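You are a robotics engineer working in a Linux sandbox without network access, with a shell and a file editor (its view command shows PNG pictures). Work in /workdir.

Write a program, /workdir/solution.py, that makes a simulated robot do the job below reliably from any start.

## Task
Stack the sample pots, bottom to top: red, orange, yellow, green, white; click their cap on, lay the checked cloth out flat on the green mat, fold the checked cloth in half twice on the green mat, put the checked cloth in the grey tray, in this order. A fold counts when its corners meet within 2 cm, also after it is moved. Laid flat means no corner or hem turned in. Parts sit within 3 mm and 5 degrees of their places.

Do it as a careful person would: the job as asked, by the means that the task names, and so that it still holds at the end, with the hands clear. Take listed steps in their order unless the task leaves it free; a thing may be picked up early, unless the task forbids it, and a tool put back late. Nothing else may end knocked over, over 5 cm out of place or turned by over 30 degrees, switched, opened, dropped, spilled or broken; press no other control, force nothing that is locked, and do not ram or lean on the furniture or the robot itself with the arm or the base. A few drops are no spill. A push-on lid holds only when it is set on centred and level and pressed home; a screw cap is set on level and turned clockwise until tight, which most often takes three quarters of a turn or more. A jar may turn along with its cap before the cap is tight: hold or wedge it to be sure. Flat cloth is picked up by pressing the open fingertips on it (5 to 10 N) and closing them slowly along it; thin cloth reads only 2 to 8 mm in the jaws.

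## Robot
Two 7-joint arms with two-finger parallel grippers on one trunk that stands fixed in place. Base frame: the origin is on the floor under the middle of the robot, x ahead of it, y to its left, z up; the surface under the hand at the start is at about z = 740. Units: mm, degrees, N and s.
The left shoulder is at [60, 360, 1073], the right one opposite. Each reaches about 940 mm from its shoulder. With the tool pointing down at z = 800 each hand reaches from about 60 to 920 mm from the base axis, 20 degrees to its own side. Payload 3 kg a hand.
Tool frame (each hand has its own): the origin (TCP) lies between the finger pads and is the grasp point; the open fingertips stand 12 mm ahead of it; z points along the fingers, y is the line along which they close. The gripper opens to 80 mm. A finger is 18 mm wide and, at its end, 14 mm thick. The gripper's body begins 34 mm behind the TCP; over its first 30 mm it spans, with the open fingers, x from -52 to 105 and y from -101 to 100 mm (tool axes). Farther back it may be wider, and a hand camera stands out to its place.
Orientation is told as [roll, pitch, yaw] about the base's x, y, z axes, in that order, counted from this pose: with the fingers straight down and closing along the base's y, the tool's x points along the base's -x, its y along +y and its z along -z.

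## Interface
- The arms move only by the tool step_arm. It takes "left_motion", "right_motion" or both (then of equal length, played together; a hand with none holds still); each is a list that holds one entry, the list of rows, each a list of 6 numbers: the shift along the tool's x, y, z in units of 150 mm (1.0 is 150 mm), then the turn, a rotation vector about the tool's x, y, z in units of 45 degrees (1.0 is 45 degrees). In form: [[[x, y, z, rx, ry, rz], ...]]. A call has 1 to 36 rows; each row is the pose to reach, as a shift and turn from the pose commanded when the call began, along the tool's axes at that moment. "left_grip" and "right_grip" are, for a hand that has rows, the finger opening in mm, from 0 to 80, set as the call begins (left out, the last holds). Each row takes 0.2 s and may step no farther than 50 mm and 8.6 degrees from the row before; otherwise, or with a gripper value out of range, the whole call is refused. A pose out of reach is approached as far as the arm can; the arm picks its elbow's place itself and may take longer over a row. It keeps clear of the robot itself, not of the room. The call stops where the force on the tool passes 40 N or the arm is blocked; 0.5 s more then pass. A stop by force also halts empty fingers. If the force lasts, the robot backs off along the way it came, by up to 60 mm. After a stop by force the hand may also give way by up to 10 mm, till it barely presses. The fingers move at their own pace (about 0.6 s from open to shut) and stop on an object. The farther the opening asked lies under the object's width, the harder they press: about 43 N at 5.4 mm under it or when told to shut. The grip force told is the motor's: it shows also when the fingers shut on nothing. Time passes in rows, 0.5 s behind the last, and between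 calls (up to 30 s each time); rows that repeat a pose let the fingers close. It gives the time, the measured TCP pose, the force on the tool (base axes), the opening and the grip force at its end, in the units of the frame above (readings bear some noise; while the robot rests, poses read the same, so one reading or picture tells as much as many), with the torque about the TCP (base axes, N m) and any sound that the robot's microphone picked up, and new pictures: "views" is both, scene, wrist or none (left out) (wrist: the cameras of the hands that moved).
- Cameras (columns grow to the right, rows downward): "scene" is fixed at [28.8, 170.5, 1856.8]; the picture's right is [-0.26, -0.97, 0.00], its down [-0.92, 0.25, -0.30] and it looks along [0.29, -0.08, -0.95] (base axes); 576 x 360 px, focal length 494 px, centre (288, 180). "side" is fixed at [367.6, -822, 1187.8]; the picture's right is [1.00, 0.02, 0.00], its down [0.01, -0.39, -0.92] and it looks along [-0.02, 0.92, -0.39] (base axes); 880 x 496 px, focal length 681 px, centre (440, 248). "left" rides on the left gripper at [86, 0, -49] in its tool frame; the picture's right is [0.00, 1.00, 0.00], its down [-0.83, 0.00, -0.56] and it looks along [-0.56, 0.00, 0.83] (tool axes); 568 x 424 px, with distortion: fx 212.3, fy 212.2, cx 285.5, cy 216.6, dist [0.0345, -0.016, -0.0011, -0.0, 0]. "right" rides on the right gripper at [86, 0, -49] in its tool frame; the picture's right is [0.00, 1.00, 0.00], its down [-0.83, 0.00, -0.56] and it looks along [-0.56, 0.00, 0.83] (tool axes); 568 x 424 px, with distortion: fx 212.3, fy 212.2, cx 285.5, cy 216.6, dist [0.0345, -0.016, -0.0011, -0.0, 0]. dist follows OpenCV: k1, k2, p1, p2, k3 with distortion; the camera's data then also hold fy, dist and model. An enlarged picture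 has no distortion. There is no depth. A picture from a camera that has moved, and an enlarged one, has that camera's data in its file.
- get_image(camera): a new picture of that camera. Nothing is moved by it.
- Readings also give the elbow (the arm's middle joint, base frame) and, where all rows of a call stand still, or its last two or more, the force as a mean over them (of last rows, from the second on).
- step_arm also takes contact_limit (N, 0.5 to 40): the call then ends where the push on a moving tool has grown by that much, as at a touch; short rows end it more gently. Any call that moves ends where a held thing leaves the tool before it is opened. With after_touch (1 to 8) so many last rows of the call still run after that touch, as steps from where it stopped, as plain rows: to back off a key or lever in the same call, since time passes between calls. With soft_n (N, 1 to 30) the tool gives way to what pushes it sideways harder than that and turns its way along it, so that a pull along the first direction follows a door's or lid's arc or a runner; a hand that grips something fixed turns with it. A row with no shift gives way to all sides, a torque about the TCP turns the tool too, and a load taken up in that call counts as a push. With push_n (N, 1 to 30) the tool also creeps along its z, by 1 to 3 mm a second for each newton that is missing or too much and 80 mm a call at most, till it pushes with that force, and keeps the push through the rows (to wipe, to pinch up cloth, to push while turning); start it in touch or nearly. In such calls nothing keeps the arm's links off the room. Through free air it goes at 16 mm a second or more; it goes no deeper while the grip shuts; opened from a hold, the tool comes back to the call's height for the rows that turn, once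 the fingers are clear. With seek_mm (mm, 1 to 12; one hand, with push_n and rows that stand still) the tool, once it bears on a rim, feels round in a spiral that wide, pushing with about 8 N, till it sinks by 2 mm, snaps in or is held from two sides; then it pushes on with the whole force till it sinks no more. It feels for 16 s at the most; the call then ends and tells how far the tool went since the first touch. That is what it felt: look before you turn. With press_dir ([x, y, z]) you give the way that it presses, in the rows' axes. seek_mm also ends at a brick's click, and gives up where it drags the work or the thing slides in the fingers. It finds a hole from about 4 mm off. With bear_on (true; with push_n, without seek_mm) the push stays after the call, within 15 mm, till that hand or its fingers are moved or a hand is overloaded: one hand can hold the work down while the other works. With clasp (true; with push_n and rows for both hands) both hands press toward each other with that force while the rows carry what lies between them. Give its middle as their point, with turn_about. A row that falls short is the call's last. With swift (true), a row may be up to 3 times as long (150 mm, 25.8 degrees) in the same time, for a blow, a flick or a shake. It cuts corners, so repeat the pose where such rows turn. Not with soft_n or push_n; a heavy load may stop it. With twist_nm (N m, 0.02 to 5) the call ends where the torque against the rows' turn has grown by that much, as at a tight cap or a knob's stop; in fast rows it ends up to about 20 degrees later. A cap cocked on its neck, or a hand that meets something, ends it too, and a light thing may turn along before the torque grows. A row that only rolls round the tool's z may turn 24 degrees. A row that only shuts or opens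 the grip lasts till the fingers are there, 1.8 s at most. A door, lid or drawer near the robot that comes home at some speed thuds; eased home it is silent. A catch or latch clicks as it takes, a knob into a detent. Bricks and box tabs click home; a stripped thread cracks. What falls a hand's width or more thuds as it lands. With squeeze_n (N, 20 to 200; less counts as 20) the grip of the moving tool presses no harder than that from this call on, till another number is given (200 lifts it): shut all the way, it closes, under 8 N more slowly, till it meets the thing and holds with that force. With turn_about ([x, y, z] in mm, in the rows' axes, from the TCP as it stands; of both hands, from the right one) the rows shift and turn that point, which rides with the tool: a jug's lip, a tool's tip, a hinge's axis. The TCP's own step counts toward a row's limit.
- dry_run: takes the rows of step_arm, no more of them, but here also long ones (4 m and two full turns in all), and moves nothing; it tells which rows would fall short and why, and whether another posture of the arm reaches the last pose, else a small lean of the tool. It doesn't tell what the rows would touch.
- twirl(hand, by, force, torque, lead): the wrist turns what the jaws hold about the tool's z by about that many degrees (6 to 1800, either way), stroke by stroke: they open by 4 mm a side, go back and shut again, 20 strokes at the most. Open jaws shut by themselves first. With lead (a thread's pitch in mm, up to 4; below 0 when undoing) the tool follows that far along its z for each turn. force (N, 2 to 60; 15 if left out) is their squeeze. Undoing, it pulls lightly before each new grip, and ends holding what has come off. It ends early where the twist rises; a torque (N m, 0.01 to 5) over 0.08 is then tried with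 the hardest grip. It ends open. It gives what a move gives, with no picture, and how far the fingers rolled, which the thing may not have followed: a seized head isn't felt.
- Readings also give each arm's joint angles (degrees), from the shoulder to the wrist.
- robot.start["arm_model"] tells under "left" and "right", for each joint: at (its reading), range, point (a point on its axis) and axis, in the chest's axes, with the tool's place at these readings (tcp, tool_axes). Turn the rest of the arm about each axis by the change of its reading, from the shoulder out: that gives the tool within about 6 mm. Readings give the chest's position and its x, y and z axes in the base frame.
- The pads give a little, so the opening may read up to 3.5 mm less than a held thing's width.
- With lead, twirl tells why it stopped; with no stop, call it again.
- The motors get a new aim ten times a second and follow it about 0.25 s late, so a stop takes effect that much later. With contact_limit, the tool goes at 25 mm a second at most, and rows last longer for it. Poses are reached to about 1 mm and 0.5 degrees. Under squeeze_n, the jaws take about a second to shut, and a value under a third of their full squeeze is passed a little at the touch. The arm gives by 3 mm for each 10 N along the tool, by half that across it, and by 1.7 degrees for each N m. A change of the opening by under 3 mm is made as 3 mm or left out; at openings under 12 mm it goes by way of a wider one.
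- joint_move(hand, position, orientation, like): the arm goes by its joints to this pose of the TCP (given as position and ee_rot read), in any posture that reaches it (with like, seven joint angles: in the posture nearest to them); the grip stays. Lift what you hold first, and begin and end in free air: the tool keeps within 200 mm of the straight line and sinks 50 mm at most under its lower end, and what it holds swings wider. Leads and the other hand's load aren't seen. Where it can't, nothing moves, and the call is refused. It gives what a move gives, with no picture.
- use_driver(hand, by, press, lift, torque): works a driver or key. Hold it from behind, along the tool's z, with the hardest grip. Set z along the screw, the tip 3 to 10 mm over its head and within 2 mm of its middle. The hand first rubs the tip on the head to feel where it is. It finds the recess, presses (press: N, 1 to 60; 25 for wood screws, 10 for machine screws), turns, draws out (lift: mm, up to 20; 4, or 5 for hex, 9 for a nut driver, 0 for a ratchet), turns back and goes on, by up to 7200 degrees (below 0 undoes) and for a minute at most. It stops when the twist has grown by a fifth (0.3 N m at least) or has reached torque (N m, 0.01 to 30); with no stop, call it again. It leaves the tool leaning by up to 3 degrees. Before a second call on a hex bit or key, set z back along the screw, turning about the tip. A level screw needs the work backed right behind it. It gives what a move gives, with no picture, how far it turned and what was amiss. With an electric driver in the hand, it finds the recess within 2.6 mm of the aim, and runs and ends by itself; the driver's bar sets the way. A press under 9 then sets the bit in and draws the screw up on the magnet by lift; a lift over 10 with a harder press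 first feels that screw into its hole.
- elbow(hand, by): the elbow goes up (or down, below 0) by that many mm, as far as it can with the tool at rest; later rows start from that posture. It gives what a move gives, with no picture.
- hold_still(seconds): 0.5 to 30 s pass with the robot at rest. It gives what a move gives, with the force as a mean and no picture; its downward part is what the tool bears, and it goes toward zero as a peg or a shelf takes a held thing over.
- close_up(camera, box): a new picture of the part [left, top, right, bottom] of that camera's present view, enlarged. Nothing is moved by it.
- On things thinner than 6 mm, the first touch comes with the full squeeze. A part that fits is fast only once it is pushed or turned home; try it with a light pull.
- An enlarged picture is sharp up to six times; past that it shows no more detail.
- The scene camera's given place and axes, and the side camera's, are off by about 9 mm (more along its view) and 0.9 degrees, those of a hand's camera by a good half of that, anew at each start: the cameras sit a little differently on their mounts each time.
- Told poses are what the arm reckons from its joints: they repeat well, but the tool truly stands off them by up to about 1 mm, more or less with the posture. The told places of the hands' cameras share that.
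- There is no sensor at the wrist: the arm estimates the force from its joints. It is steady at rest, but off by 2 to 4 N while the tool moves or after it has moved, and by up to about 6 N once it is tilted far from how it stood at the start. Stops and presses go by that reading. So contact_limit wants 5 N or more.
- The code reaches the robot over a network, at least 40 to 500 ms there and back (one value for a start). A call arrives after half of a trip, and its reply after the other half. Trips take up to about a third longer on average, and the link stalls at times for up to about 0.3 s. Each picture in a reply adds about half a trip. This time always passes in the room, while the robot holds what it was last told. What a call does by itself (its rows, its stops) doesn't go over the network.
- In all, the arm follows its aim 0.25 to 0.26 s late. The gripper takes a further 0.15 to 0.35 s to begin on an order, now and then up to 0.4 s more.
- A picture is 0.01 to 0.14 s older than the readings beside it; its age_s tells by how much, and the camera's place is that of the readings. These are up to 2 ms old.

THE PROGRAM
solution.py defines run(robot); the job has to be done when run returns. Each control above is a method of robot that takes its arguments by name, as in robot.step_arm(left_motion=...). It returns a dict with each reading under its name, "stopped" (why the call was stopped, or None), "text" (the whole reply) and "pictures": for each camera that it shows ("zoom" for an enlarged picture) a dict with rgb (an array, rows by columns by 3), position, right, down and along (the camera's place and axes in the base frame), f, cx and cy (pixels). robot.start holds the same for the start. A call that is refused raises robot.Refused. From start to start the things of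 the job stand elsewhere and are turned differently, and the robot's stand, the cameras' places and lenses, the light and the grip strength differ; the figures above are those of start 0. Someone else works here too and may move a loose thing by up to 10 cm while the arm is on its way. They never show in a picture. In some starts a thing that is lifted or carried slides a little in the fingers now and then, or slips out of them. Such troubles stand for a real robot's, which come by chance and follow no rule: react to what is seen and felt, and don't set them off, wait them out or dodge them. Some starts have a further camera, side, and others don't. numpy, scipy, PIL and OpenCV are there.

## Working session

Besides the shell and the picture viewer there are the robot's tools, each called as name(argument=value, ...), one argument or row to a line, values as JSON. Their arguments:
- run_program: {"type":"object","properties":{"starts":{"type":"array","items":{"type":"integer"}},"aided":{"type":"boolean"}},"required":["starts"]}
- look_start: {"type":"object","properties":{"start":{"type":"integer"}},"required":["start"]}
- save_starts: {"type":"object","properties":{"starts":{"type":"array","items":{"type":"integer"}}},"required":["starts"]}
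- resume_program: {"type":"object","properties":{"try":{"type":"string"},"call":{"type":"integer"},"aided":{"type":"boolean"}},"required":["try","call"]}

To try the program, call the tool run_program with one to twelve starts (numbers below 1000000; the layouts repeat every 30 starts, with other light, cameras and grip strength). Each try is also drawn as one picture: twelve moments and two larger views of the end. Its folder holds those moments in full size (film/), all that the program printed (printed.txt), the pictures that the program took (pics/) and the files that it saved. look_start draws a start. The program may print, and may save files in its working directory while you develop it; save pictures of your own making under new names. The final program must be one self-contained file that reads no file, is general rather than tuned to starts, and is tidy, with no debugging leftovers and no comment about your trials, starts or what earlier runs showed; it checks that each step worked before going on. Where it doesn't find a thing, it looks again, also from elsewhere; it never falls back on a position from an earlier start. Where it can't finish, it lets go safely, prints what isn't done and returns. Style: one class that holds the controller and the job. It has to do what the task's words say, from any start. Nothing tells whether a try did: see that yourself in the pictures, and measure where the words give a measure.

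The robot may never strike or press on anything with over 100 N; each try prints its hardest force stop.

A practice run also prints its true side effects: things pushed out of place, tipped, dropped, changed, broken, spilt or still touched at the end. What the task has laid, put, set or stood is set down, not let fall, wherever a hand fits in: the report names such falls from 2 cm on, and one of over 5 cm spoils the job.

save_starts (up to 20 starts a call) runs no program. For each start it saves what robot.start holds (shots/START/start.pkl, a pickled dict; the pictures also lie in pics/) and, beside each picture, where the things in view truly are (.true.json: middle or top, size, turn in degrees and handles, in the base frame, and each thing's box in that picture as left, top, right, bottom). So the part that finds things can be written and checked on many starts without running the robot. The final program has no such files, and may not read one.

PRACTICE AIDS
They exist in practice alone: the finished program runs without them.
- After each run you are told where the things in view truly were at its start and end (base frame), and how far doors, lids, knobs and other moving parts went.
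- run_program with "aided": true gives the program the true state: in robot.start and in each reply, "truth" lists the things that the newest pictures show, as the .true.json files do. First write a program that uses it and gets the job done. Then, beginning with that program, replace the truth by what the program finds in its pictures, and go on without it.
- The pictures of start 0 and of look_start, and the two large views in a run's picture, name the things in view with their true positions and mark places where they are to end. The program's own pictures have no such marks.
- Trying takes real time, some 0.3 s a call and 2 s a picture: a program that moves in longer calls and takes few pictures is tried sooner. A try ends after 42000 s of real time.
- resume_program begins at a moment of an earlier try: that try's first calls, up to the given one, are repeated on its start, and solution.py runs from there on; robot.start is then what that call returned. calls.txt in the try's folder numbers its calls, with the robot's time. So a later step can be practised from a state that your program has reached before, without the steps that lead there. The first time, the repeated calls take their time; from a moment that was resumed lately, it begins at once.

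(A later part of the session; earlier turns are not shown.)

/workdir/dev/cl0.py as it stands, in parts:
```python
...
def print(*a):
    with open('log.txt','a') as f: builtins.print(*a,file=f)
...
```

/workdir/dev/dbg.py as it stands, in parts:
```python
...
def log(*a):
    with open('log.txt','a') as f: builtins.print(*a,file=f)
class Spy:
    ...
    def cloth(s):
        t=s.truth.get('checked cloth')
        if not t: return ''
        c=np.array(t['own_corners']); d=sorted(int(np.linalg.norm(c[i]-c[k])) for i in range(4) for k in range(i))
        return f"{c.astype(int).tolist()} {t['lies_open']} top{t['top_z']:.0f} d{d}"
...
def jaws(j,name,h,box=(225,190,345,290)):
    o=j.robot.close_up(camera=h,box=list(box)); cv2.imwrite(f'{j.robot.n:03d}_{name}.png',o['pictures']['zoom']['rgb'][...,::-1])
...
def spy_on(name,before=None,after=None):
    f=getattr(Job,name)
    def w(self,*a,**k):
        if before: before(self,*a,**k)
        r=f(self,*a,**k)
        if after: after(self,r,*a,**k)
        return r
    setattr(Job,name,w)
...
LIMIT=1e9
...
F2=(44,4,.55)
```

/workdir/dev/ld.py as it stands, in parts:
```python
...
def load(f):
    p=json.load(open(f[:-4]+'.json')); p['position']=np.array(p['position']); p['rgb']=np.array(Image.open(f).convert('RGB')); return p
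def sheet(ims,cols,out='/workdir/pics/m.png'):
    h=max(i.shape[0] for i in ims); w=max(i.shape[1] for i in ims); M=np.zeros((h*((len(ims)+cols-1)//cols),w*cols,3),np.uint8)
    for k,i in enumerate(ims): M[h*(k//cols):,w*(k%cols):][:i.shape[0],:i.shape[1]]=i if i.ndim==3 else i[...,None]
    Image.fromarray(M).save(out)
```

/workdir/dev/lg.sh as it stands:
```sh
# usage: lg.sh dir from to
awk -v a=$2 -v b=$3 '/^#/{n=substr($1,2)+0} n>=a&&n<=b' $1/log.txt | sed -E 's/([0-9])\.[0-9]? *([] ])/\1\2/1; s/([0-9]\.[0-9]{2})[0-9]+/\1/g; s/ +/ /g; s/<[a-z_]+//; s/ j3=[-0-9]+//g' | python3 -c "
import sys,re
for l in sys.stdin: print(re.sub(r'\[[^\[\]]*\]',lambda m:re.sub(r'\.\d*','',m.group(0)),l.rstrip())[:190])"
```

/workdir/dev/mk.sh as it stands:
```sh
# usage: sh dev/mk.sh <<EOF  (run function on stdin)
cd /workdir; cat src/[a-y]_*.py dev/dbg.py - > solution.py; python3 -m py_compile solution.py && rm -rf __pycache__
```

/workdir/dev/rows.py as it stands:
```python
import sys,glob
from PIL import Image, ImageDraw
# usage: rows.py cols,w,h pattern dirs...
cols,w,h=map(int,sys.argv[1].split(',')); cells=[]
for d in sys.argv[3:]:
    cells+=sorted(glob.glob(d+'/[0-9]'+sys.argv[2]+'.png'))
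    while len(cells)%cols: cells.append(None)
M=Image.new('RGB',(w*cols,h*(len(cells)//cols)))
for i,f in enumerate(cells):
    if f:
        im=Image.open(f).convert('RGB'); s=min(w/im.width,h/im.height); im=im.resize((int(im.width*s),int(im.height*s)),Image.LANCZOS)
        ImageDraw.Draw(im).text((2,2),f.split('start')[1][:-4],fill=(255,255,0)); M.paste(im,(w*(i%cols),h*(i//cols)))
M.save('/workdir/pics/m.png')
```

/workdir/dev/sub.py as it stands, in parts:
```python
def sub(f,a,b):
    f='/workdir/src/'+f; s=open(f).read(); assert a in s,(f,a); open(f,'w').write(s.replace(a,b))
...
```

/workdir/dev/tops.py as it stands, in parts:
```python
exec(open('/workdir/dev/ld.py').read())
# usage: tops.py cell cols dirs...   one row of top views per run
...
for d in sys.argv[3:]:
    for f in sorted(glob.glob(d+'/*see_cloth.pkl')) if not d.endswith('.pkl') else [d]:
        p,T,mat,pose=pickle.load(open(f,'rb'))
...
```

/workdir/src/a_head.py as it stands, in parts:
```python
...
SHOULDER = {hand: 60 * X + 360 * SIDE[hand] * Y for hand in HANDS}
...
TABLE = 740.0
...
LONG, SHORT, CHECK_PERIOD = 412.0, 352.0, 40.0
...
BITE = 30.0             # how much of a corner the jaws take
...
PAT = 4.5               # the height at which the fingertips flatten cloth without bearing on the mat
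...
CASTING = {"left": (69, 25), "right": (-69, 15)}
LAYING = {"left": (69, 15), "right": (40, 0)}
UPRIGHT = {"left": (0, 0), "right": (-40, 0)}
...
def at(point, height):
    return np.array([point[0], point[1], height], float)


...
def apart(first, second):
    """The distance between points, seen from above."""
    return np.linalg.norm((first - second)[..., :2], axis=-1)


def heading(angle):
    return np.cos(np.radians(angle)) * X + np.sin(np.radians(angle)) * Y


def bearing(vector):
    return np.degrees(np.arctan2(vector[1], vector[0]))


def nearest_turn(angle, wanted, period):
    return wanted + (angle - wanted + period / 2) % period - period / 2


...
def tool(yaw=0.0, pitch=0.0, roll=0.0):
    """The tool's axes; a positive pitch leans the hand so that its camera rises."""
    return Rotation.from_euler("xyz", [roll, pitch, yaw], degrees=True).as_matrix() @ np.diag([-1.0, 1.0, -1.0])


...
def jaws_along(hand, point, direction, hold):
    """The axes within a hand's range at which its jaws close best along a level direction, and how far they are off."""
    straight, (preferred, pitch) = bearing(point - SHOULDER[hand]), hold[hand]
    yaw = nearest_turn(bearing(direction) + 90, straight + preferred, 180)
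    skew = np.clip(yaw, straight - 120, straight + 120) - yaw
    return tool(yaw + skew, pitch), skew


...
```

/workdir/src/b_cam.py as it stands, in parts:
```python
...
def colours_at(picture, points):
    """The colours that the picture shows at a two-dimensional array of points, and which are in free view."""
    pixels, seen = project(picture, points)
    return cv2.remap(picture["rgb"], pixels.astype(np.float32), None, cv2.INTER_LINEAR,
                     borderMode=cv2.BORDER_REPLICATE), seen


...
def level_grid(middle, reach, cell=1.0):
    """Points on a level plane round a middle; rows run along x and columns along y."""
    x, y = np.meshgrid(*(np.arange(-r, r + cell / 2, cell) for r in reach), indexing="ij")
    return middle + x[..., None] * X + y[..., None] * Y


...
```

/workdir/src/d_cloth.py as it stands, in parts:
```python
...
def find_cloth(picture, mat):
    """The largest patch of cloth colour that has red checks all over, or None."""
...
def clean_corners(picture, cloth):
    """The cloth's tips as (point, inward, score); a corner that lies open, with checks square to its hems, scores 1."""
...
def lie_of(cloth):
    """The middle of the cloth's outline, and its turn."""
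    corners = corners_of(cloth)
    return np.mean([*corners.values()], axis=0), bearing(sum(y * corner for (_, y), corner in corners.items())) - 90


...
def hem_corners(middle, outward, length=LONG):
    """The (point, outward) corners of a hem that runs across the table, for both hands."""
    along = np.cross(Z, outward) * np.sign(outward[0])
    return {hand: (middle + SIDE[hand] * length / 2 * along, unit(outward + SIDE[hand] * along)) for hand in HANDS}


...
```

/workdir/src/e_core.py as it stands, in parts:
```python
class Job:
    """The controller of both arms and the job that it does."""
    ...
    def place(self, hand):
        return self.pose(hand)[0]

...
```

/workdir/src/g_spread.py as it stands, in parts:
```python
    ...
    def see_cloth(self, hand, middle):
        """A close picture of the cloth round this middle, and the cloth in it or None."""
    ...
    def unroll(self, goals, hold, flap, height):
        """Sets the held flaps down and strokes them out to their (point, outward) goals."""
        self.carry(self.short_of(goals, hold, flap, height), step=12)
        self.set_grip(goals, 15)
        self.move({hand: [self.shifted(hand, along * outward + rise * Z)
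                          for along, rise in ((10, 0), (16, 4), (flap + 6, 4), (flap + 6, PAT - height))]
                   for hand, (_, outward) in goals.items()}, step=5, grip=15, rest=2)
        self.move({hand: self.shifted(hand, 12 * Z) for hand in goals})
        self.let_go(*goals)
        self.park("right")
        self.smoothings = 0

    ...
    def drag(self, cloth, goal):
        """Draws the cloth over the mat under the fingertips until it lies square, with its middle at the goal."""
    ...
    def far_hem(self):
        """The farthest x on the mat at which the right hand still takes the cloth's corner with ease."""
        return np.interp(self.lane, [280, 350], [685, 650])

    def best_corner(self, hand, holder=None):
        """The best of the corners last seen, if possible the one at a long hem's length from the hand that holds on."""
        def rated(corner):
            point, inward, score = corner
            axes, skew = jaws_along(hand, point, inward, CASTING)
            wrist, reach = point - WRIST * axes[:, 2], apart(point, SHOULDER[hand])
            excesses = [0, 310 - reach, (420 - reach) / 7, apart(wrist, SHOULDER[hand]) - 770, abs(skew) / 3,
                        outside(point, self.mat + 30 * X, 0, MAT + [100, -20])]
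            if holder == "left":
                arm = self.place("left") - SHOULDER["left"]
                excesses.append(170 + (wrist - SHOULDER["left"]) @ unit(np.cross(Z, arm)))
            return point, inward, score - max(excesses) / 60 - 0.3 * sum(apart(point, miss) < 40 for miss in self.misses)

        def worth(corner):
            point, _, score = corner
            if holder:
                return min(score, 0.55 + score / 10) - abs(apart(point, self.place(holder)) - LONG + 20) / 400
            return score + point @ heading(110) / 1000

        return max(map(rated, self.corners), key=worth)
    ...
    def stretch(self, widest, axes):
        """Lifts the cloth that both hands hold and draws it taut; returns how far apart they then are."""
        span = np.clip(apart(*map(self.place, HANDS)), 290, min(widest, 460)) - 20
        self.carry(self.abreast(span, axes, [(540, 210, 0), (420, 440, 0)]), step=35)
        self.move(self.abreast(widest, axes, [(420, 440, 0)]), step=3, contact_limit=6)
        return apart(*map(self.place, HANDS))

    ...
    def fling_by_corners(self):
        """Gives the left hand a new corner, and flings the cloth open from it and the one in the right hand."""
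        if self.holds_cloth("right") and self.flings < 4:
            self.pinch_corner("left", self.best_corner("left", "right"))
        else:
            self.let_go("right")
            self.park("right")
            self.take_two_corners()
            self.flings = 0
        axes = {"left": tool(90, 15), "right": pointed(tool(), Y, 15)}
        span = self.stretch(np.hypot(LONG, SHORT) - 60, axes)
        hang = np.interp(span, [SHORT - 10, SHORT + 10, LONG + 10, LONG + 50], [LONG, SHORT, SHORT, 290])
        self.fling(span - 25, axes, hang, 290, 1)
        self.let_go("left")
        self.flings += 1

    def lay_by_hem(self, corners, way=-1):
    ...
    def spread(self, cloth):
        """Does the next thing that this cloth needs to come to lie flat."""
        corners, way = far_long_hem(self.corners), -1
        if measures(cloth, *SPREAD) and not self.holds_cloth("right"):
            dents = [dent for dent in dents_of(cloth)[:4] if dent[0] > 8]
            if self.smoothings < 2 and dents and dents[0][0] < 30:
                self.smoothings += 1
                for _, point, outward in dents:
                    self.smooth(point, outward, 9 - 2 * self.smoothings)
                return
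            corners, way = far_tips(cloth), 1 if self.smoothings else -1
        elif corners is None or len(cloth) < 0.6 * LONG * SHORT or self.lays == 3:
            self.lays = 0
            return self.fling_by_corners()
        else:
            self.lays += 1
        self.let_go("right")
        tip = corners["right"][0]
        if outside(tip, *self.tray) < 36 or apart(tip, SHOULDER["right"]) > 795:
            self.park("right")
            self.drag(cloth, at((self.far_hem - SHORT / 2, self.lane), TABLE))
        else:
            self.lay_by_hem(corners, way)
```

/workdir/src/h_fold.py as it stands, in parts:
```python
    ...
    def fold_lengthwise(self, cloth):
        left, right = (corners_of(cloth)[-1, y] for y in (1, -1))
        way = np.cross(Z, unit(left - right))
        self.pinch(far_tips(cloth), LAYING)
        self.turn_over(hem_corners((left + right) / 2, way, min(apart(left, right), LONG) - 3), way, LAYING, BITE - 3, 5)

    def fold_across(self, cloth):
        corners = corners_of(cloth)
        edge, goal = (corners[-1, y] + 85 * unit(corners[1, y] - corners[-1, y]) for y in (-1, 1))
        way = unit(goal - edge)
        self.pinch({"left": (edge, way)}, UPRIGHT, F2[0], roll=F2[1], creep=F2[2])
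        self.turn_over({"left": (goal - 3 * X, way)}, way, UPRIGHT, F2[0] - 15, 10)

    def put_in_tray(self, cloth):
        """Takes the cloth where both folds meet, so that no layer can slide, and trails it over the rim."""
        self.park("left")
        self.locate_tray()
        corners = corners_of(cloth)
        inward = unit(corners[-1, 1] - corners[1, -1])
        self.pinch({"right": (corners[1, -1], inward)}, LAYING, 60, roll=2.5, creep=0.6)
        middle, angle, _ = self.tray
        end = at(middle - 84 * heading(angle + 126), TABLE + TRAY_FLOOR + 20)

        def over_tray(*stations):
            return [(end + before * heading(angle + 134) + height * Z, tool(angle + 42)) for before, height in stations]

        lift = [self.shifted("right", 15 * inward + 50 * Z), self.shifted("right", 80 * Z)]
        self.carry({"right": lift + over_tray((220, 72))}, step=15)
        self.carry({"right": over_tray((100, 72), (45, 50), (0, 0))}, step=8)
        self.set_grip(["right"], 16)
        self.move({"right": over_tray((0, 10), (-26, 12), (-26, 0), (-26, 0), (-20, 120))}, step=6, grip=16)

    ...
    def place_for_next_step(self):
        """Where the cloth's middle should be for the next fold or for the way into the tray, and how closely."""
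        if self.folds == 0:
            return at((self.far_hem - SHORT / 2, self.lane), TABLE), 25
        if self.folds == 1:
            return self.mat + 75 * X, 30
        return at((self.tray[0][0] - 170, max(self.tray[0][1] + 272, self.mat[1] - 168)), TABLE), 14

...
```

```bash
cd /workdir && cat > dev/cc.py <<'EOF'
exec(open('/workdir/dev/ld.py').read())
# usage: cc.py cols run_start:n:corner(s)  close views round true corners; corner = nl nr fl fr
cols=int(sys.argv[1]); ims=[]
for a in sys.argv[2:]:
    d,lo,*cs=a.split(':')
    for f in sorted(glob.glob('runs/'+d.replace('_','_start')+'/*see_cloth.pkl'),key=lambda f:int(f.split('/')[-1].split('_')[0])):
        n=int(f.split('/')[-1].split('_')[0])
        if n<int(lo): continue
        p,T,mat,pose=pickle.load(open(f,'rb'))
        if 'dist' in p and np.any(p['dist']): continue
        C=np.array(T['checked cloth']['own_corners'])
        for k in cs or ['nl','nr','fl','fr']:
            w=np.array([1 if k[0]=='f' else -1,1 if k[1]=='l' else -1,0]); c0=C[np.argmax(C@w)]
            g=level_grid(at(c0-12*w,744),(42,42),.35); im=colours_at(p,g)[0].copy()
            for c in C:
                q=p['position']+(c-p['position'])*(744-p['position'][2])/(c[2]-p['position'][2])
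                cv2.circle(im,(int((q[1]-g[0,0,1])/.35),int((q[0]-g[0,0,0])/.35)),2,(0,255,255),-1)
            zs=[int(c[2]) for c in C if apart(c,c0)<60]
            cv2.putText(im,f"{d[4:]}#{n}{k} {zs}",(2,im.shape[0]-3),0,.4,(255,255,0)); ims.append(im)
        break
sheet(ims,cols)
EOF
cat dev/ld.py; python3 dev/cc.py 6 060_91:249:nl:nr 060_91:268:nl 060_90:298:nl 060_100:292:nl 060_98:448:nl 060_92:238 060_94:221:nr 060_94:408:fr 060_99:292 060_99:412:fl:fr
```

```text
import glob,pickle,json,sys,time
from PIL import Image
exec(''.join(open(f).read() for f in sorted(glob.glob('/workdir/src/[a-d]_*.py'))))
np.set_printoptions(precision=2,suppress=True,linewidth=200)
def load(f):
    p=json.load(open(f[:-4]+'.json')); p['position']=np.array(p['position']); p['rgb']=np.array(Image.open(f).convert('RGB')); return p
def sheet(ims,cols,out='/workdir/pics/m.png'):
    h=max(i.shape[0] for i in ims); w=max(i.shape[1] for i in ims); M=np.zeros((h*((len(ims)+cols-1)//cols),w*cols,3),np.uint8)
    for k,i in enumerate(ims): M[h*(k//cols):,w*(k%cols):][:i.shape[0],:i.shape[1]]=i if i.ndim==3 else i[...,None]
    Image.fromarray(M).save(out)
```

View /workdir/pics/m.png

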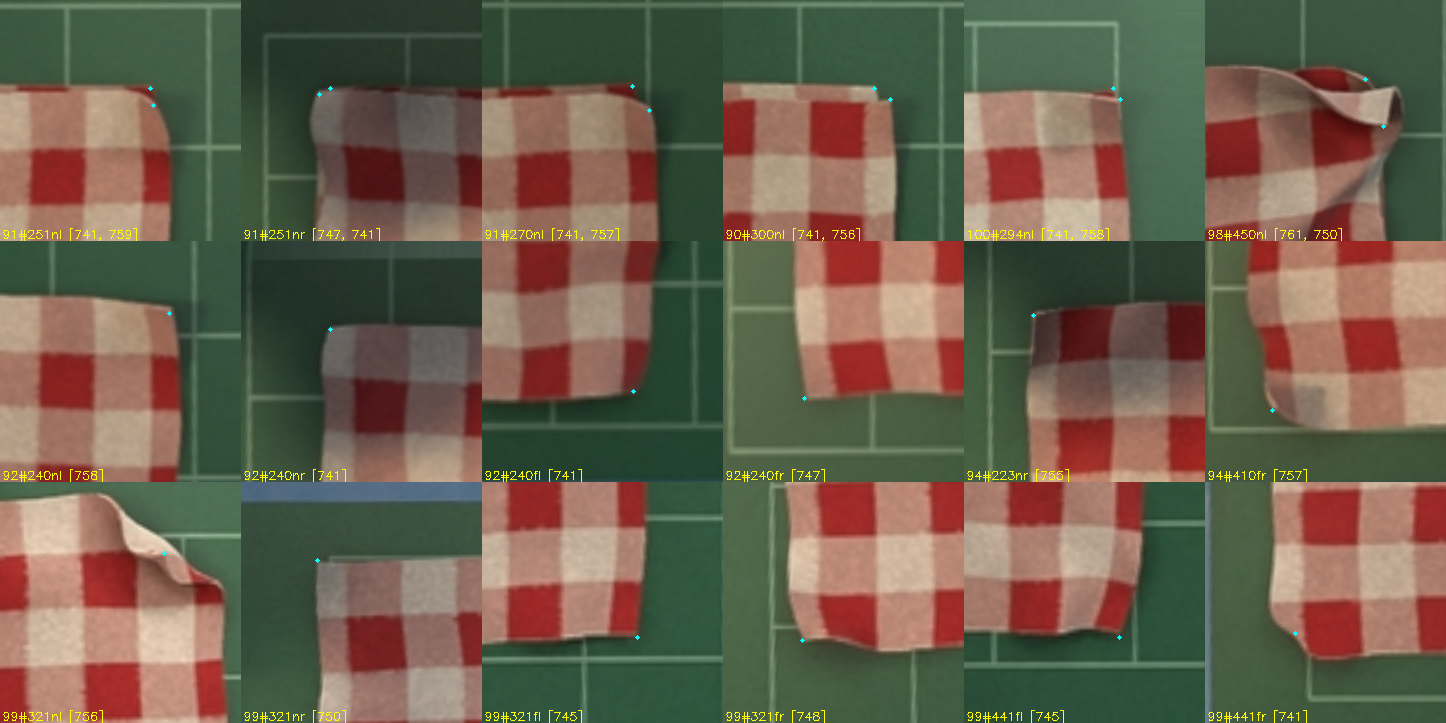

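```bash
cd /workdir && cat dev/fl.py; python3 dev/fl.py 290 400 3 7 runs/060_*
```

```text
exec(open('/workdir/dev/ld.py').read())
import re
# usage: fl.py lo hi cell cols dirs : views after flings with span in lo..hi, with the corners found
lo,hi,cell,cols=map(float,sys.argv[1:5]); ims=[]
for d in sys.argv[5:]:
    n=0; sp=None; do=''
    for l in open(d+'/log.txt'):
        if l.startswith('#'): n=int(l.split()[0][1:])
        elif l.startswith('DO'): do=l.split()[1]
        elif l.startswith('span') and do not in('lay','flip'): sp=float(l.split()[1])
        elif l.startswith('cloth') and sp:
            if lo<=sp<=hi and len(ims)<24:
                p,T,mat,pose=pickle.load(open(f'{d}/{n+2:03d}_see_cloth.pkl','rb'))
                g=level_grid(mat+2*Z+30*X,(270,310),cell); im=colours_at(dict(p,rgb=cv2.GaussianBlur(p['rgb'],(0,0),.5*cell)),g)[0].copy()
                px=lambda c:(int((c[1]-g[0,0,1])/cell),int((c[0]-g[0,0,0])/cell))
                for c in T.get('checked cloth',{}).get('own_corners',[]): cv2.circle(im,px(c),2,(0,255,255),-1)
                for t,i,s in clean_corners(p,find_cloth(p,mat))[:5]:
                    cv2.line(im,px(t),px(t+40*i),(0,0,255),1); cv2.putText(im,f'{s:.2f}'.replace('0.','.'),px(t-12*i-25*Y),0,.4,(255,255,255))
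                cv2.putText(im,f"{d[-2:]}#{n} sp{sp:.0f}",(2,12),0,.45,(255,255,0)); ims.append(im)
            sp=None
sheet(ims,int(cols))
```

View /workdir/pics/m.png

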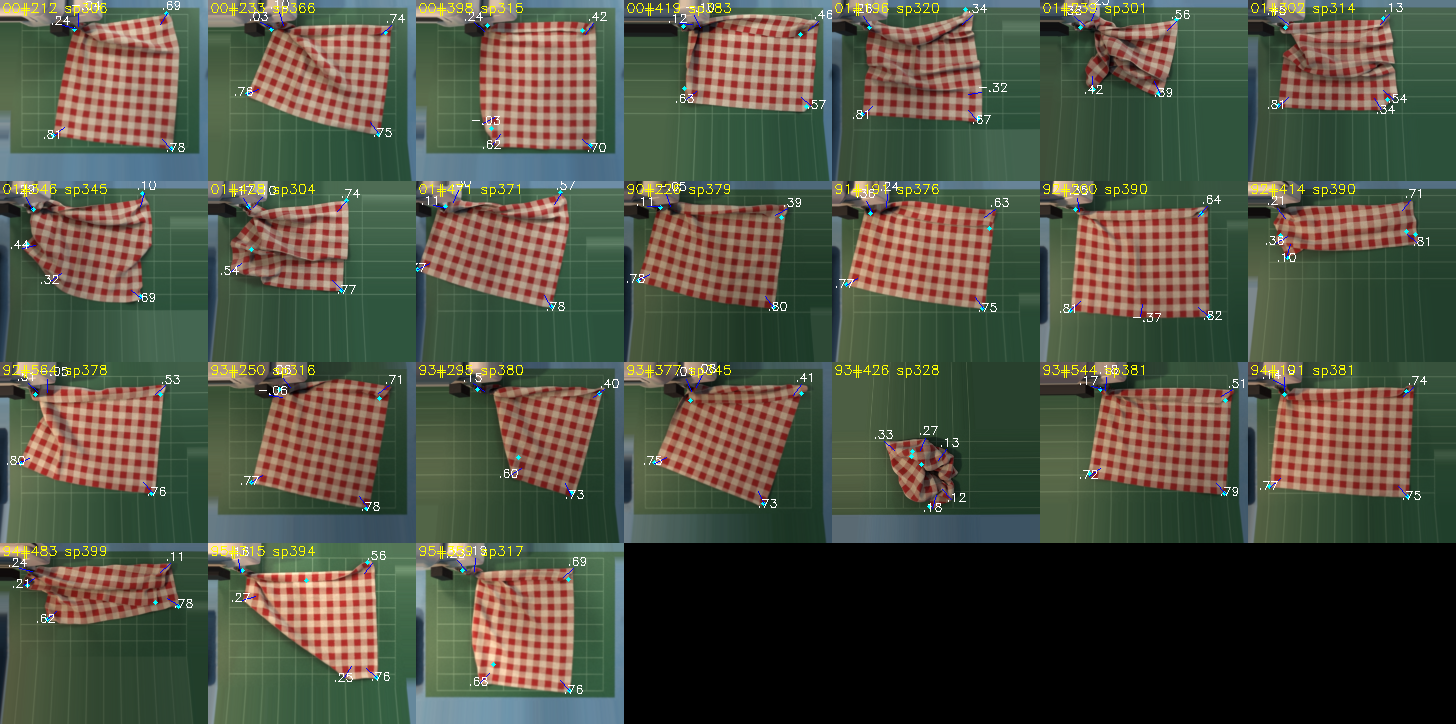

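```bash
cd /workdir && sh dev/lg.sh runs/060_start97 246 290 | grep -E "cloth|drag|DO|hover"; sh dev/lg.sh runs/060_start101 468 510 | grep -E "cloth|drag|DO|hover|carry"; python3 dev/fl.py 470 500 3 7 runs/060_*
```

```text
cloth 0.88 [418 422 359 305] 0.91 [28, 26, 26] [[585, 107, 747], [346, 176, 761], [310, 533, 741], [654, 509, 751]] 0.84 top773 d[249, 344, 359, 407, 453, 507]
DO drag
#256 464 hover l[494 383 850] [ 0 8 -6 ] F-0.6 o69.9 g0
#260 470 drag l[499 397 754] [ 0 7 -0] F2.3 o69.9 g0
cloth 0.86 [423 393 358 290] 0.94 [30, 24, 16] [[592, 119, 748], [366, 208, 775], [306, 535, 741], [650, 522, 751]] 0.84 top784 d[244, 334, 344, 407, 424, 504]
DO drag
#267 480 hover l[518 329 850] [ 0 8 -3] F0.4 o69.9 g0
#271 486 drag l[526 329 754] [ 0 8 -0] F1.9 o69.9 g0
cloth 0.87 [422 390 361 292] 0.94 [27, 21, 14] [[600, 120, 747], [371, 208, 775], [307, 536, 741], [652, 524, 751]] 0.85 top784 d[246, 335, 345, 407, 423, 508]
DO drag
#278 495 hover l[492 293 849] [ 0 8 -3 ] F-0.1 o69.9 g0
#282 501 drag l[496 293 754] [-0 8 0] F1.8 o69.9 g1
cloth 0.87 [422 390 360 291] 0.95 [27, 20, 14] [[601, 120, 748], [373, 208, 776], [307, 536, 741], [652, 525, 751]] 0.85 top785 d[245, 336, 345, 408, 423, 509]
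DO fling_by_corners
DO take_two_corners
#289 513 hover l[646 521 849] [ 1 25 129] F0.6 o37.8 g0
#468 955 carry l[336 513 772] [-0 14 90] F1.3 o1.9 g19 r[334 166 771] [14 -0 0] F-1.6 o2.6 g20
cloth 0.79 [418 414 358 259] 0.89 [37, 34, 31] [[525, 87, 742], [335, 171, 758], [295, 516, 741], [637, 488, 744]] 0.76 top771 d[208, 343, 347, 416, 438, 486]
DO drag
#478 975 hover l[481 345 850 ] [ 0 8 -8] F-0.8 o69.9 g0
#482 982 drag l[513 370 754] [ 0 7 -0] F0.6 o69.9 g0
cloth 0.78 [423 399 366 241] 0.91 [32, 29, 20] [[584, 116, 742], [399, 189, 745], [302, 516, 741], [647, 527, 744]] 0.77 top774 d[198, 341, 345, 415, 419, 489]
DO drag
#489 992 hover l[517 331 850 ] [ 0 8 -0] F-0.8 o69.9 g0
#493 998 drag l[519 330 754] [ 0 8 -0] F1.7 o69.9 g0
cloth 0.78 [424 399 364 243] 0.91 [32, 28, 20] [[584, 116, 742], [399, 189, 745], [302, 516, 741], [648, 527, 744]] 0.76 top774 d[198, 341, 346, 415, 419, 489]
DO drag
#500 1009 hover l[517 324 849] [0 8 0 ] F-0.5 o69.9 g0
#504 1015 drag l[518 324 754] [0 8 0 ] F3.2 o69.9 g0
cloth 0.78 [424 399 363 243] 0.91 [32, 28, 23] [[584, 116, 742], [399, 189, 745], [302, 516, 741], [648, 527, 744]] 0.76 top774 d[198, 341, 346, 415, 419, 489]
DO fling_by_corners
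DO take_two_corners
```

View /workdir/pics/m.png

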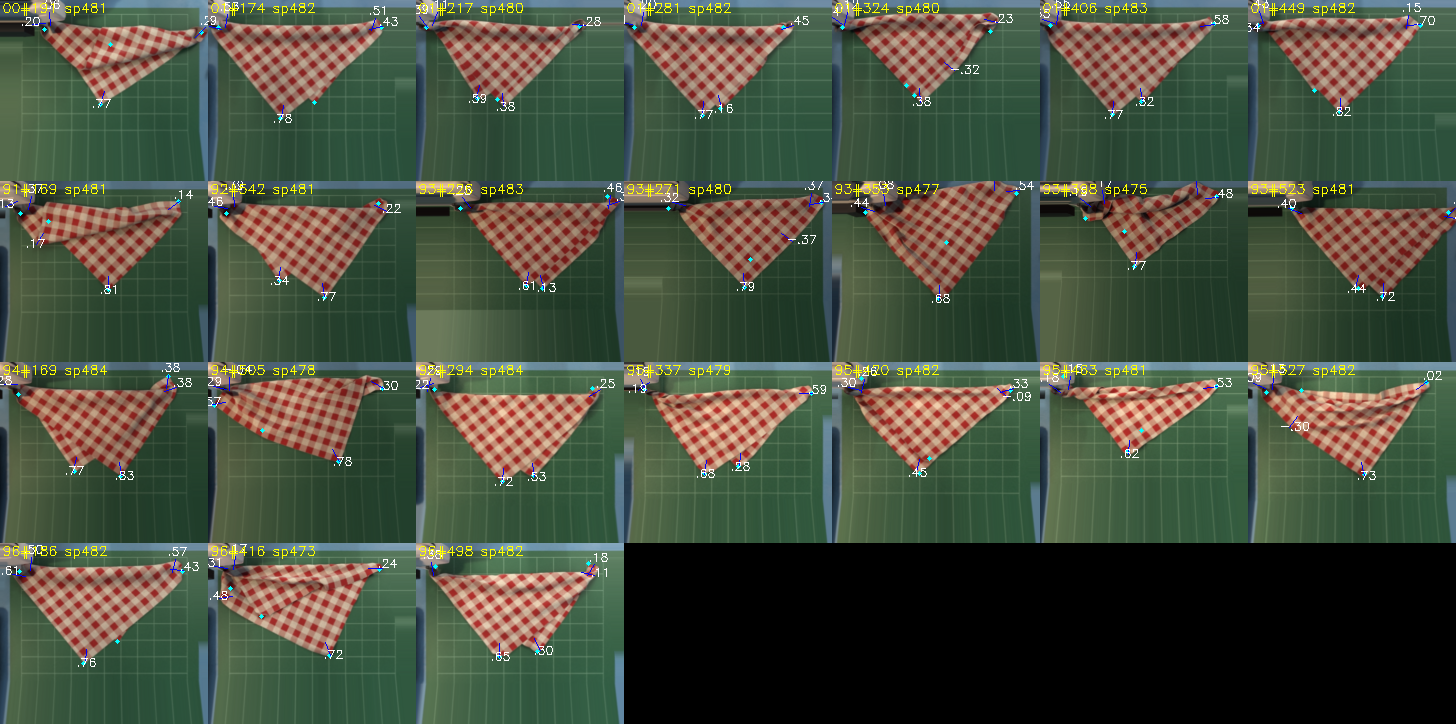

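```bash
cd /workdir && cat > dev/sp.py <<'EOF'
import sys,re
for d in sys.argv[1:]:
    out=[];last='';sp=None;do=''
    for l in open(d+'/log.txt'):
        if l.startswith('#'): last=l
        elif l.startswith('DO'):
            do=l.split()[1]
            if do=='take_two_corners': out.append('|')
            if do=='lay': out.append('lay')
        elif l.startswith('span') and do not in('lay','flip'): sp=f"{float(l.split()[1]):.0f}/"+'/'.join(re.findall(r' o([\d.]+)',last))
        elif l.startswith('cloth') and sp:
            out.append(sp+'=%d'%(100*float(l.split()[1]))); sp=None
    print(d[5:].replace('start',''),' '.join(out))
EOF
python3 dev/sp.py runs/060_* runs/053_*
```

```text
060_100 | 481/1.7/1.7=45 306/1.7/1.7=89 366/1.7/1.7=79 lay | 462/1.7/1.7=72 315/1.7/1.7=92 383/2.2/1.7=74 lay
060_101 | 482/2.2/1.9=59 320/1.9/1.9=69 480/1.9/1.9=48 301/1.9/1.9=34 | 482/2.6/1.9=55 314/1.9/2.2=62 480/2.6/1.9=48 345/2.6/2.2=67 | 483/1.9/2.6=57 304/1.9/3.0=56 482/1.9/2.6=55 371/1.9/2.6=79 |
060_90 | 416/1.8/2.2=38 379/1.8/2.2=80 lay
060_91 | 481/1.9/2.3=51 376/1.9/2.6=81 lay
060_92 | 413/2.2/1.0=63 390/2.5/0.8=90 lay | | 390/2.5/2.5=39 461/2.8/2.5=55 430/2.0/2.5=35 418/2.8/2.5=22 | 481/2.0/3.0=59 378/1.8/3.2=80 lay
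060_93 | | 483/1.8/2.6=51 316/1.8/2.9=86 480/2.1/2.6=46 380/1.8/3.1=57 | 477/1.8/2.9=64 345/1.8/2.9=78 475/2.1/2.9=37 328/0.5/2.6=22 | | 481/1.8/2.6=56 381/2.6/2.6=85 lay
060_94 | 484/2.0/2.2=57 381/1.9/2.2=91 lay | | 435/2.5/2.0=66 lay | 399/2.4/2.6=47 478/1.9/2.6=56 420/1.9/2.6=77 lay
060_95 | 404/2.8/2.2=42 466/2.5/2.2=56 406/1.9/2.2=35 444/3.4/2.2=27 | 484/1.9/1.6=57 394/1.9/1.6=67 479/1.9/1.6=51 317/2.5/1.6=75 | 482/1.9/1.9=50 328/1.9/1.9=70 481/1.9/1.9=37 327/1.9/2.2=58 | 482/1.9/1.9=53 392/1.9/1.9=90 lay
060_96 | 482/2.6/2.0=60 322/2.0/2.3=92 372/1.7/2.0=83 lay | 437/2.6/2.3=42 396/2.3/2.3=41 473/1.7/2.3=60 430/2.6/2.3=40 | 482/1.7/1.7=54 313/2.6/2.0=93 358/2.6/1.7=87 lay
060_97 | 483/1.9/1.9=60 325/1.7/1.9=64 479/1.7/1.9=54 369/1.9/1.9=88 | 482/2.3/1.9=48 374/1.9/2.1=83 lay | 420/2.3/3.0=37 374/2.5/3.0=48 465/1.7/3.0=39 396/2.3/3.0=34 |
060_98 | | | | | 482/2.1/1.8=50 400/1.8/1.8=102 lay
060_99 | 482/1.9/2.5=54 374/1.9/2.5=83 lay lay lay lay | 482/1.9/1.9=59 397/3.1/1.9=86 lay lay
053_60 | 394/1.9/1.7=65 386/2.4/1.7=86 lay
053_61 | 483/2.2/1.9=56 327/1.9/1.9=93 386/2.2/1.9=88 lay
053_62 | 420/1.6/1.9=61 385/2.5/1.9=87 lay | 439/2.5/1.9=63
053_63 | 483/2.1/2.3=58 317/2.0/2.3=93 367/1.8/2.2=86 lay
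053_67 | 480/1.9/1.9=60 329/1.9/1.9=93 382/1.9/1.9=90 lay lay lay | 481/2.4/2.2=59 320/1.9/2.2=87 374/1.9/2.2=84 lay lay
053_68 | 480/1.8/1.8=45 379/1.8/1.8=87 lay lay lay | 483/2.4/2.7=57 385/1.8/2.7=78 376/2.4/2.7=73
053_69 | 483/1.9/2.6=53 378/1.9/2.6=84 lay lay lay | 482/2.6/1.9=59 383/1.9/1.9=89 lay
053_70 | 482/1.6/2.0=46 306/1.6/2.2=87 481/1.6/2.1=51 360/1.9/2.1=61 | 414/2.1/4.2=66 lay
053_71 | 481/1.9/2.2=61 315/1.9/2.6=71 482/2.4/2.4=48 341/1.9/2.7=69 lay lay lay | 483/2.6/1.8=56 382/1.9/2.1=92 lay
053_75 | 468/2.6/2.1=61 275/1.8/2.1=78 390/1.8/1.8=63 482/1.8/1.8=40 | 390/2.9/3.9=29 363/2.6/3.6=32
053_77 | 480/2.6/1.9=59 313/1.9/1.9=94 350/1.4/2.0=97 lay
053_79 | 397/2.5/2.7=37 443/2.5/2.7=54 466/2.0/2.7=37 420/2.9/2.5=24 | 445/2.4/2.0=38 389/2.7/2.0=68 lay
```

```bash
cd /workdir && for s in 99 100 97 96; do echo $s; grep -E "^cloth (0\.9[6-9]|1\.)|^DO (lay|flip|fold_l|smooth)" runs/060_start$s/log.txt | sed 's/ top.*//; s/, /,/g' | tr '\n' ' ' | sed 's/cloth/\n/g; s/DO smooth/s/g; s/DO //g'; echo; done
```

```text
99
lay 
 1.02 [416 418 357 356] 0.992 [21,7,7] [[682,84,741],[332,89,748],[334,491,741],[677,480,741]] 1.0 s 
 1.02 [416 418 357 356] 0.992 [22,7,7] [[682,84,741],[332,89,748],[334,491,741],[677,480,741]] 1.0 s 
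 1.021 [417 418 358 356] 0.991 [21,8,7] [[682,84,741],[332,89,748],[334,491,741],[677,480,741]] 1.0 flip 
 1.021 [416 417 358 357] 0.993 [26,7,6] [[304,96,750],[650,111,748],[638,512,745],[311,483,756]] 0.99 s 
 1.024 [416 418 358 356] 0.995 [14,7,6] [[304,96,750],[650,111,748],[638,512,745],[299,492,758]] 1.0 s 
 1.028 [416 419 358 357] 0.996 [12,7,6] [[304,96,750],[650,111,748],[638,512,745],[296,494,756]] 1.0 flip 
 1.002 [423 403 346 362] 0.991 [29,9,6] [[652,68,741],[302,92,746],[317,488,750],[647,464,741]] 0.98 s s 
 1.02 [422 413 353 360] 0.991 [30,8,5] [[658,75,741],[308,93,746],[321,499,745],[646,463,741]] 1.0 flip 
 1.017 [417 416 355 358] 0.991 [32,5,3] [[306,96,752],[653,122,744],[625,531,741],[310,474,750]] 0.99 lay 
 1.015 [413 418 355 358] 0.991 [33,8,6] [[328,90,748],[674,92,741],[685,488,745],[368,469,751]] 0.99 lay 
 1.012 [415 416 355 358] 0.99 [32,9,4] [[328,94,747],[674,92,742],[690,488,750],[374,474,752]] 0.99 lay 
 0.983 [434 387 357 358] 0.967 [22,21,20] [[329,92,747],[675,93,742],[688,490,750],[388,457,750]] 0.96 lay 
 0.979 [438 387 355 358] 0.964 [24,21,19] [[324,93,747],[669,91,741],[688,490,747],[387,458,755]] 0.95 lay 
 1.013 [414 417 354 357] 0.991 [29,8,5] [[327,91,747],[672,92,742],[690,492,747],[366,473,756]] 0.98 s s 
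 1.016 [414 417 354 357] 0.994 [20,7,4] [[327,91,747],[673,91,743],[690,492,747],[356,485,762]] 0.99 s 
 1.017 [414 418 354 357] 0.994 [16,7,5] [[327,91,747],[673,91,743],[690,492,747],[352,488,760]] 0.99 flip 
100
lay 
 1.024 [416 417 357 356] 0.999 [10,7,2] [[686,37,752],[347,40,751],[331,444,741],[685,443,741]] 1.0 fold_lengthwise s s lay 
 1.003 [416 411 354 356] 0.988 [24,6,6] [[679,9,762],[346,22,752],[352,424,742],[680,389,741]] 0.97 s 
 1.004 [416 411 355 356] 0.989 [23,6,5] [[679,9,762],[346,22,752],[352,424,742],[678,390,741]] 0.97 s 
 1.006 [416 411 356 356] 0.989 [23,6,4] [[679,9,762],[346,22,752],[352,424,742],[679,391,741]] 0.98 flip 
 1.005 [417 416 357 349] 0.989 [15,12,7] [[293,38,743],[624,49,741],[643,440,756],[308,436,757]] 0.99 s s 
 1.005 [416 418 357 349] 0.987 [15,9,9] [[293,38,743],[624,49,741],[643,440,756],[305,438,759]] 0.99 s s s 
 1.005 [418 417 358 348] 0.988 [14,8,7] [[293,37,743],[624,49,741],[643,441,756],[305,437,759]] 0.99 flip 
 1.019 [419 417 356 355] 0.992 [19,15,5] [[653,42,741],[321,59,748],[295,451,741],[628,436,741]] 0.99 s s 
 1.022 [421 417 357 354] 0.993 [21,11,4] [[653,42,741],[315,53,759],[295,452,741],[625,433,741]] 0.99 s s 
 1.021 [419 417 357 353] 0.994 [21,10,4] [[653,42,741],[314,53,759],[295,452,741],[624,432,743]] 0.99 flip 
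97
lay 
 1.024 [420 415 359 357] 0.991 [25,8,8] [[654,142,751],[307,149,741],[311,550,741],[649,538,741]] 0.98 s s s 
 1.024 [420 415 360 356] 0.991 [25,8,6] [[654,142,751],[306,146,741],[311,551,741],[650,538,741]] 0.98 s s 
 1.025 [420 415 359 357] 0.992 [24,7,5] [[654,142,751],[306,146,741],[310,551,741],[650,539,741]] 0.98 flip 
96
lay 
 1.021 [416 418 356 356] 0.994 [15,12,8] [[684,67,752],[346,77,748],[345,477,741],[691,469,741]] 0.99 s s s 
 1.022 [416 417 356 356] 0.997 [12,8,6] [[684,67,752],[342,73,746],[345,477,741],[692,473,741]] 0.99 s s 
 1.023 [416 418 356 356] 0.997 [10,8,6] [[684,67,752],[342,73,746],[345,477,741],[693,475,741]] 0.99 fold_lengthwise lay 
```

```bash
cd /workdir && cat > dev/op.py <<'EOF'
import sys,re,numpy as np
# openings in lay and fold pinches against what came of them
for d in sys.argv[1:]:
    do='';op=None;out=[];prev=None
    for l in open(d+'/log.txt'):
        if l.startswith('DO'): do=l.split()[1]; op=None
        elif l.startswith('#') and ' carry<' in l and do in('lay','fold_lengthwise','fold_across','put_in_tray'): op='/'.join(re.findall(r' o([\d.]+)',l))
        elif l.startswith('cloth') and '[[' in l:
            c=np.array(eval(re.search(r'(\[\[.*\]\])',l).group(1)))
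            if op and do=='lay': out.append(f"lay {op} z{c[np.argmax(c@[1,1,0]),2]-741}/{c[np.argmax(c@[1,-1,0]),2]-741} d{l.split('[')[2].split(',')[0]}")
            if op and do=='fold_lengthwise':
                k=lambda x,y:c[np.argmax(prev@[x,y,0])]
                out.append(f"F1 {op} {k(1,1)-k(-1,1)}{k(1,-1)-k(-1,-1)}".replace('[ ','[').replace('  ',' '))
            if op and do in('fold_across','put_in_tray'): out.append(f"{do[:6]} {op}")
            op=None; prev=c
    print(d[5:].replace('start',''),'; '.join(out))
EOF
python3 dev/op.py runs/060_* runs/053_*
```

```text
060_100 lay 2.5/2.0 z0/11 d10; F1 2.5/2.0 [10 -7 17][-1 0 2]; fold_a 2.0; lay 2.5/2.0 z0/21 d24
060_101 
060_90 lay 2.0/1.8 z0/0 d13; F1 2.0/2.0 [9 0 15][-3 7 2]; fold_a 3.8; put_in 3.8
060_91 lay 2.3/1.8 z0/3 d8; F1 2.3/1.8 [12 -6 18][4 -1 6]; fold_a 3.7; put_in 3.9
060_92 lay 2.0/2.0 z0/6 d18; F1 2.0/2.0 [-10 -4  6][13 -3 5]; fold_a 6.5
060_93 lay 1.8/2.6 z8/0 d16
060_94 lay 2.3/1.8 z0/4 d11; F1 2.4/1.9 [15 -2 13][-13  5  1]; fold_a 4.2; lay 1.9/2.2 z4/16 d10; F1 1.9/2.6 [-1 -24  7][2 4 2]
060_95 lay 1.6/1.9 z8/0 d9
060_96 lay 2.6/2.0 z0/11 d15; F1 2.0/2.0 [12 -6 13][9 2 2]
060_97 lay 2.7/1.9 z0/10 d25
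060_98 lay 2.6/2.9 z0/0 d10; F1 2.3/3.4 [20 2 11][2 5 9]; fold_a 6.2; put_in 4.2
060_99 lay 2.5/1.9 z0/0 d21; lay 2.2/2.2 z4/0 d33; lay 1.9/2.2 z9/1 d32; lay 1.9/2.2 z9/1 d22; lay 1.9/2.2 z6/0 d24; lay 1.9/1.9 z6/1 d29
053_60 lay 1.9/2.4 z13/5 d19
053_61 lay 2.6/2.2 z12/1 d9; F1 2.2/2.6 [0 3 1][-3 1 10]; fold_a 5.9
053_62 lay 1.9/2.2 z0/0 d13; F1 1.9/2.2 [0 6 5][3 5 12]; fold_a 10.5
053_63 lay 2.5/2.1 z0/12 d21
053_67 
053_68 
053_69 lay 2.6/1.9 z5/3 d22
053_70 lay 1.9/2.2 z12/14 d19
053_71 
053_75 
053_77 lay 2.3/1.9 z0/8 d12; F1 2.2/1.8 [12 -9 18][1 -3 2]; fold_a 4.8; put_in 6.2
053_79 
```

```bash
cd /workdir && cat dev/sub.py && cp -r src src_060 && python3 - <<'EOF'
exec(open('dev/sub.py').read())
sub('a_head','LAYING = {"left": (69, 15), "right": (40, 0)}','LAYING = {"left": (69, 0), "right": (40, 0)}')
sub('a_head','''    return tool(yaw + skew, pitch), skew''','''    return tool(yaw + skew, max(pitch, np.interp(apart(point, SHOULDER[hand]), [265, 315], [15, 0]))), skew''')
sub('g_spread','[280, 350], [685, 650]','[270, 350], [696, 650]')
sub('g_spread','''            point, _, score = corner
            if holder:
                return min(score, 0.55 + score / 10) - abs(apart(point, self.place(holder)) - LONG + 20) / 400
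            return score + point @ heading(110) / 1000
''','''            point, inward, score = corner
            if not holder:
                return score + point @ heading(110) / 1000
            off_hem = abs(nearest_turn(bearing(self.place(holder) - point) - bearing(inward), 0, 360)) - 45
            return min(score, 0.55 + score / 10) - abs(apart(point, self.place(holder)) - LONG + 30) / 500 - abs(off_hem) / 200
''')
sub('g_spread','''        self.flings += 1
''','''        self.flings += 2 if LONG - 8 < span < widest - 3 else 1
''')
sub('g_spread','''        span = self.stretch(np.hypot(LONG, SHORT) - 60, axes)
''','''        widest = np.hypot(LONG, SHORT) - 2 * BITE
        span = self.stretch(widest, axes)
''')
sub('g_spread','''            self.drag(cloth, at((self.far_hem - SHORT / 2, self.lane), TABLE))
''','''            self.drag(cloth, lie_of(cloth)[0] + at((self.far_hem - 15, self.lane - LONG / 2 + 10), tip[2]) - tip)
''')
sub('g_spread','(flap + 6, 4), (flap + 6, PAT - height))','(34, 4), (34, PAT - height))')
sub('h_fold','hem_corners((left + right) / 2, way,','hem_corners((left + right) / 2 + 3 * Y, way,')
sub('h_fold','UPRIGHT, F2[0], roll=F2[1], creep=F2[2])','UPRIGHT, 44, roll=4, creep=0.55)')
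sub('h_fold','(goal - 3 * X, way)}, way, UPRIGHT, F2[0] - 15, 10)','(goal - 7 * X, way)}, way, UPRIGHT, 22, 10)')
sub('h_fold','''            return self.mat + 75 * X, 30''','''            return at((455, self.lane), TABLE), 35''')
sub('h_fold','middle - 84 * heading(angle + 126)','middle - 78 * heading(angle + 131)')
EOF
cat > dev/r_var.py <<'EOF'
def run(robot):
    global LIMIT; LIMIT=1100
    def after(j,r,edges,hold,*a,**k):
        if hold is not CASTING:
            for h in edges: jaws(j,'jaws_'+h,h,(215,235,355,335))
    spy_on('pinch',after=after)
    Job(Spy(robot)).run()
EOF
sh dev/mk.sh < dev/r_var.py; python3 dev/rows.py 2>&1 | tail -3
```

```text
def sub(f,a,b):
    f='/workdir/src/'+f; s=open(f).read(); assert a in s,(f,a); open(f,'w').write(s.replace(a,b))
def between(f,a,b,new):
    f='/workdir/src/'+f; s=open(f).read(); i=s.index(a); k=s.index(b,i) if b else len(s); open(f,'w').write(s[:i]+new+s[k:])
    cols,w,h=map(int,sys.argv[1].split(',')); cells=[]
                     ~~~~~~~~^^^
IndexError: list index out of rangeTraceback (most recent call last):
  File "<stdin>", line 2, in <module>
  File "<string>", line 2, in sub
FileNotFoundError: [Errno 2] No such file or directory: '/workdir/src/a_head'
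```

```bash
cd /workdir && sed -i "s#f='/workdir/src/'+f;#f='/workdir/src/'+f.removesuffix('.py')+'.py';#" dev/sub.py && python3 - <<'EOF'
exec(open('dev/sub.py').read())
sub('a_head','LAYING = {"left": (69, 15), "right": (40, 0)}','LAYING = {"left": (69, 0), "right": (40, 0)}')
sub('a_head','''    return tool(yaw + skew, pitch), skew''','''    return tool(yaw + skew, max(pitch, np.interp(apart(point, SHOULDER[hand]), [265, 315], [15, 0]))), skew''')
sub('g_spread','[280, 350], [685, 650]','[270, 350], [696, 650]')
sub('g_spread','''            point, _, score = corner
            if holder:
                return min(score, 0.55 + score / 10) - abs(apart(point, self.place(holder)) - LONG + 20) / 400
            return score + point @ heading(110) / 1000
''','''            point, inward, score = corner
            if not holder:
                return score + point @ heading(110) / 1000
            off_hem = abs(nearest_turn(bearing(self.place(holder) - point) - bearing(inward), 0, 360)) - 45
            return min(score, 0.55 + score / 10) - abs(apart(point, self.place(holder)) - LONG + 30) / 500 - abs(off_hem) / 200
''')
sub('g_spread','''        self.flings += 1
''','''        self.flings += 2 if LONG - 8 < span < widest - 3 else 1
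''')
sub('g_spread','''        span = self.stretch(np.hypot(LONG, SHORT) - 60, axes)
''','''        widest = np.hypot(LONG, SHORT) - 2 * BITE
        span = self.stretch(widest, axes)
''')
sub('g_spread','''            self.drag(cloth, at((self.far_hem - SHORT / 2, self.lane), TABLE))
''','''            self.drag(cloth, lie_of(cloth)[0] + at((self.far_hem - 15, self.lane - LONG / 2 + 10), tip[2]) - tip)
''')
sub('g_spread','(flap + 6, 4), (flap + 6, PAT - height))','(34, 4), (34, PAT - height))')
sub('h_fold','hem_corners((left + right) / 2, way,','hem_corners((left + right) / 2 + 3 * Y, way,')
sub('h_fold','UPRIGHT, F2[0], roll=F2[1], creep=F2[2])','UPRIGHT, 44, roll=4, creep=0.55)')
sub('h_fold','(goal - 3 * X, way)}, way, UPRIGHT, F2[0] - 15, 10)','(goal - 7 * X, way)}, way, UPRIGHT, 22, 10)')
sub('h_fold','''            return self.mat + 75 * X, 30''','''            return at((455, self.lane), TABLE), 35''')
sub('h_fold','middle - 84 * heading(angle + 126)','middle - 78 * heading(angle + 131)')
EOF
sh dev/mk.sh < dev/r_var.py; grep -n "def put_in_tray" -A 10 solution.py | tail -4
```

```text
1087-        middle, angle, _ = self.tray
1088-        end = at(middle - 78 * heading(angle + 131), TABLE + TRAY_FLOOR + 20)
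1089-
1090-        def over_tray(*stations):
```

```bash
cd /workdir && cat > dev/bc.py <<'EOF'
import glob,pickle,sys,re
exec(''.join(open(f).read() for f in sorted(glob.glob('/workdir/src/[a-y]_*.py'))))
for d in sys.argv[1:]:
    n=0; sp=None; do=''; out=[]
    for l in open(d+'/log.txt'):
        if l.startswith('#'): n=int(l.split()[0][1:])
        elif l.startswith('DO'): do=l.split()[1]
        elif l.startswith('span') and do not in('lay','flip'): sp=float(l.split()[1])
        elif l.startswith('cloth') and sp:
            p,T,mat,pose=pickle.load(open(f'{d}/{n+2:03d}_see_cloth.pkl','rb'))
            j=Job.__new__(Job); j.mat=mat; j.pose=lambda h:pose[h]; j.misses=[]; j.corners=clean_corners(p,find_cloth(p,mat))
            c=j.best_corner('left','right'); C=np.array(T['checked cloth']['own_corners'])
            a,b=apart(C,pose['right'][0]).argmin(),apart(C,c[0]).argmin()
            if sp<352 or sp>478: out.append(f"{sp:.0f}>{a}{b}"+('' if apart(C,c[0]).min()<20 else '?'))
            sp=None
    print(d[5:],*out)
EOF
python3 dev/bc.py runs/060_*
```

```text
060_start100 481>10 306>12 315>12?
060_start101 482>10 320>12 480>10 301>13 482>10 314>12 480>12? 345>13 483>10 304>13 482>12
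060_start90
060_start91 481>12
060_start92 481>30
060_start93 483>32 316>30 480>30 345>31 328>03? 481>03
060_start94 484>12 478>21
060_start95 484>23 479>23 317>21? 482>23 328>20 481>21 327>20 482>21
060_start96 482>10 322>12 482>01 313>03?
060_start97 483>10 325>13 479>12 482>12
060_start98 482>21
060_start99 482>12 482>03?
```

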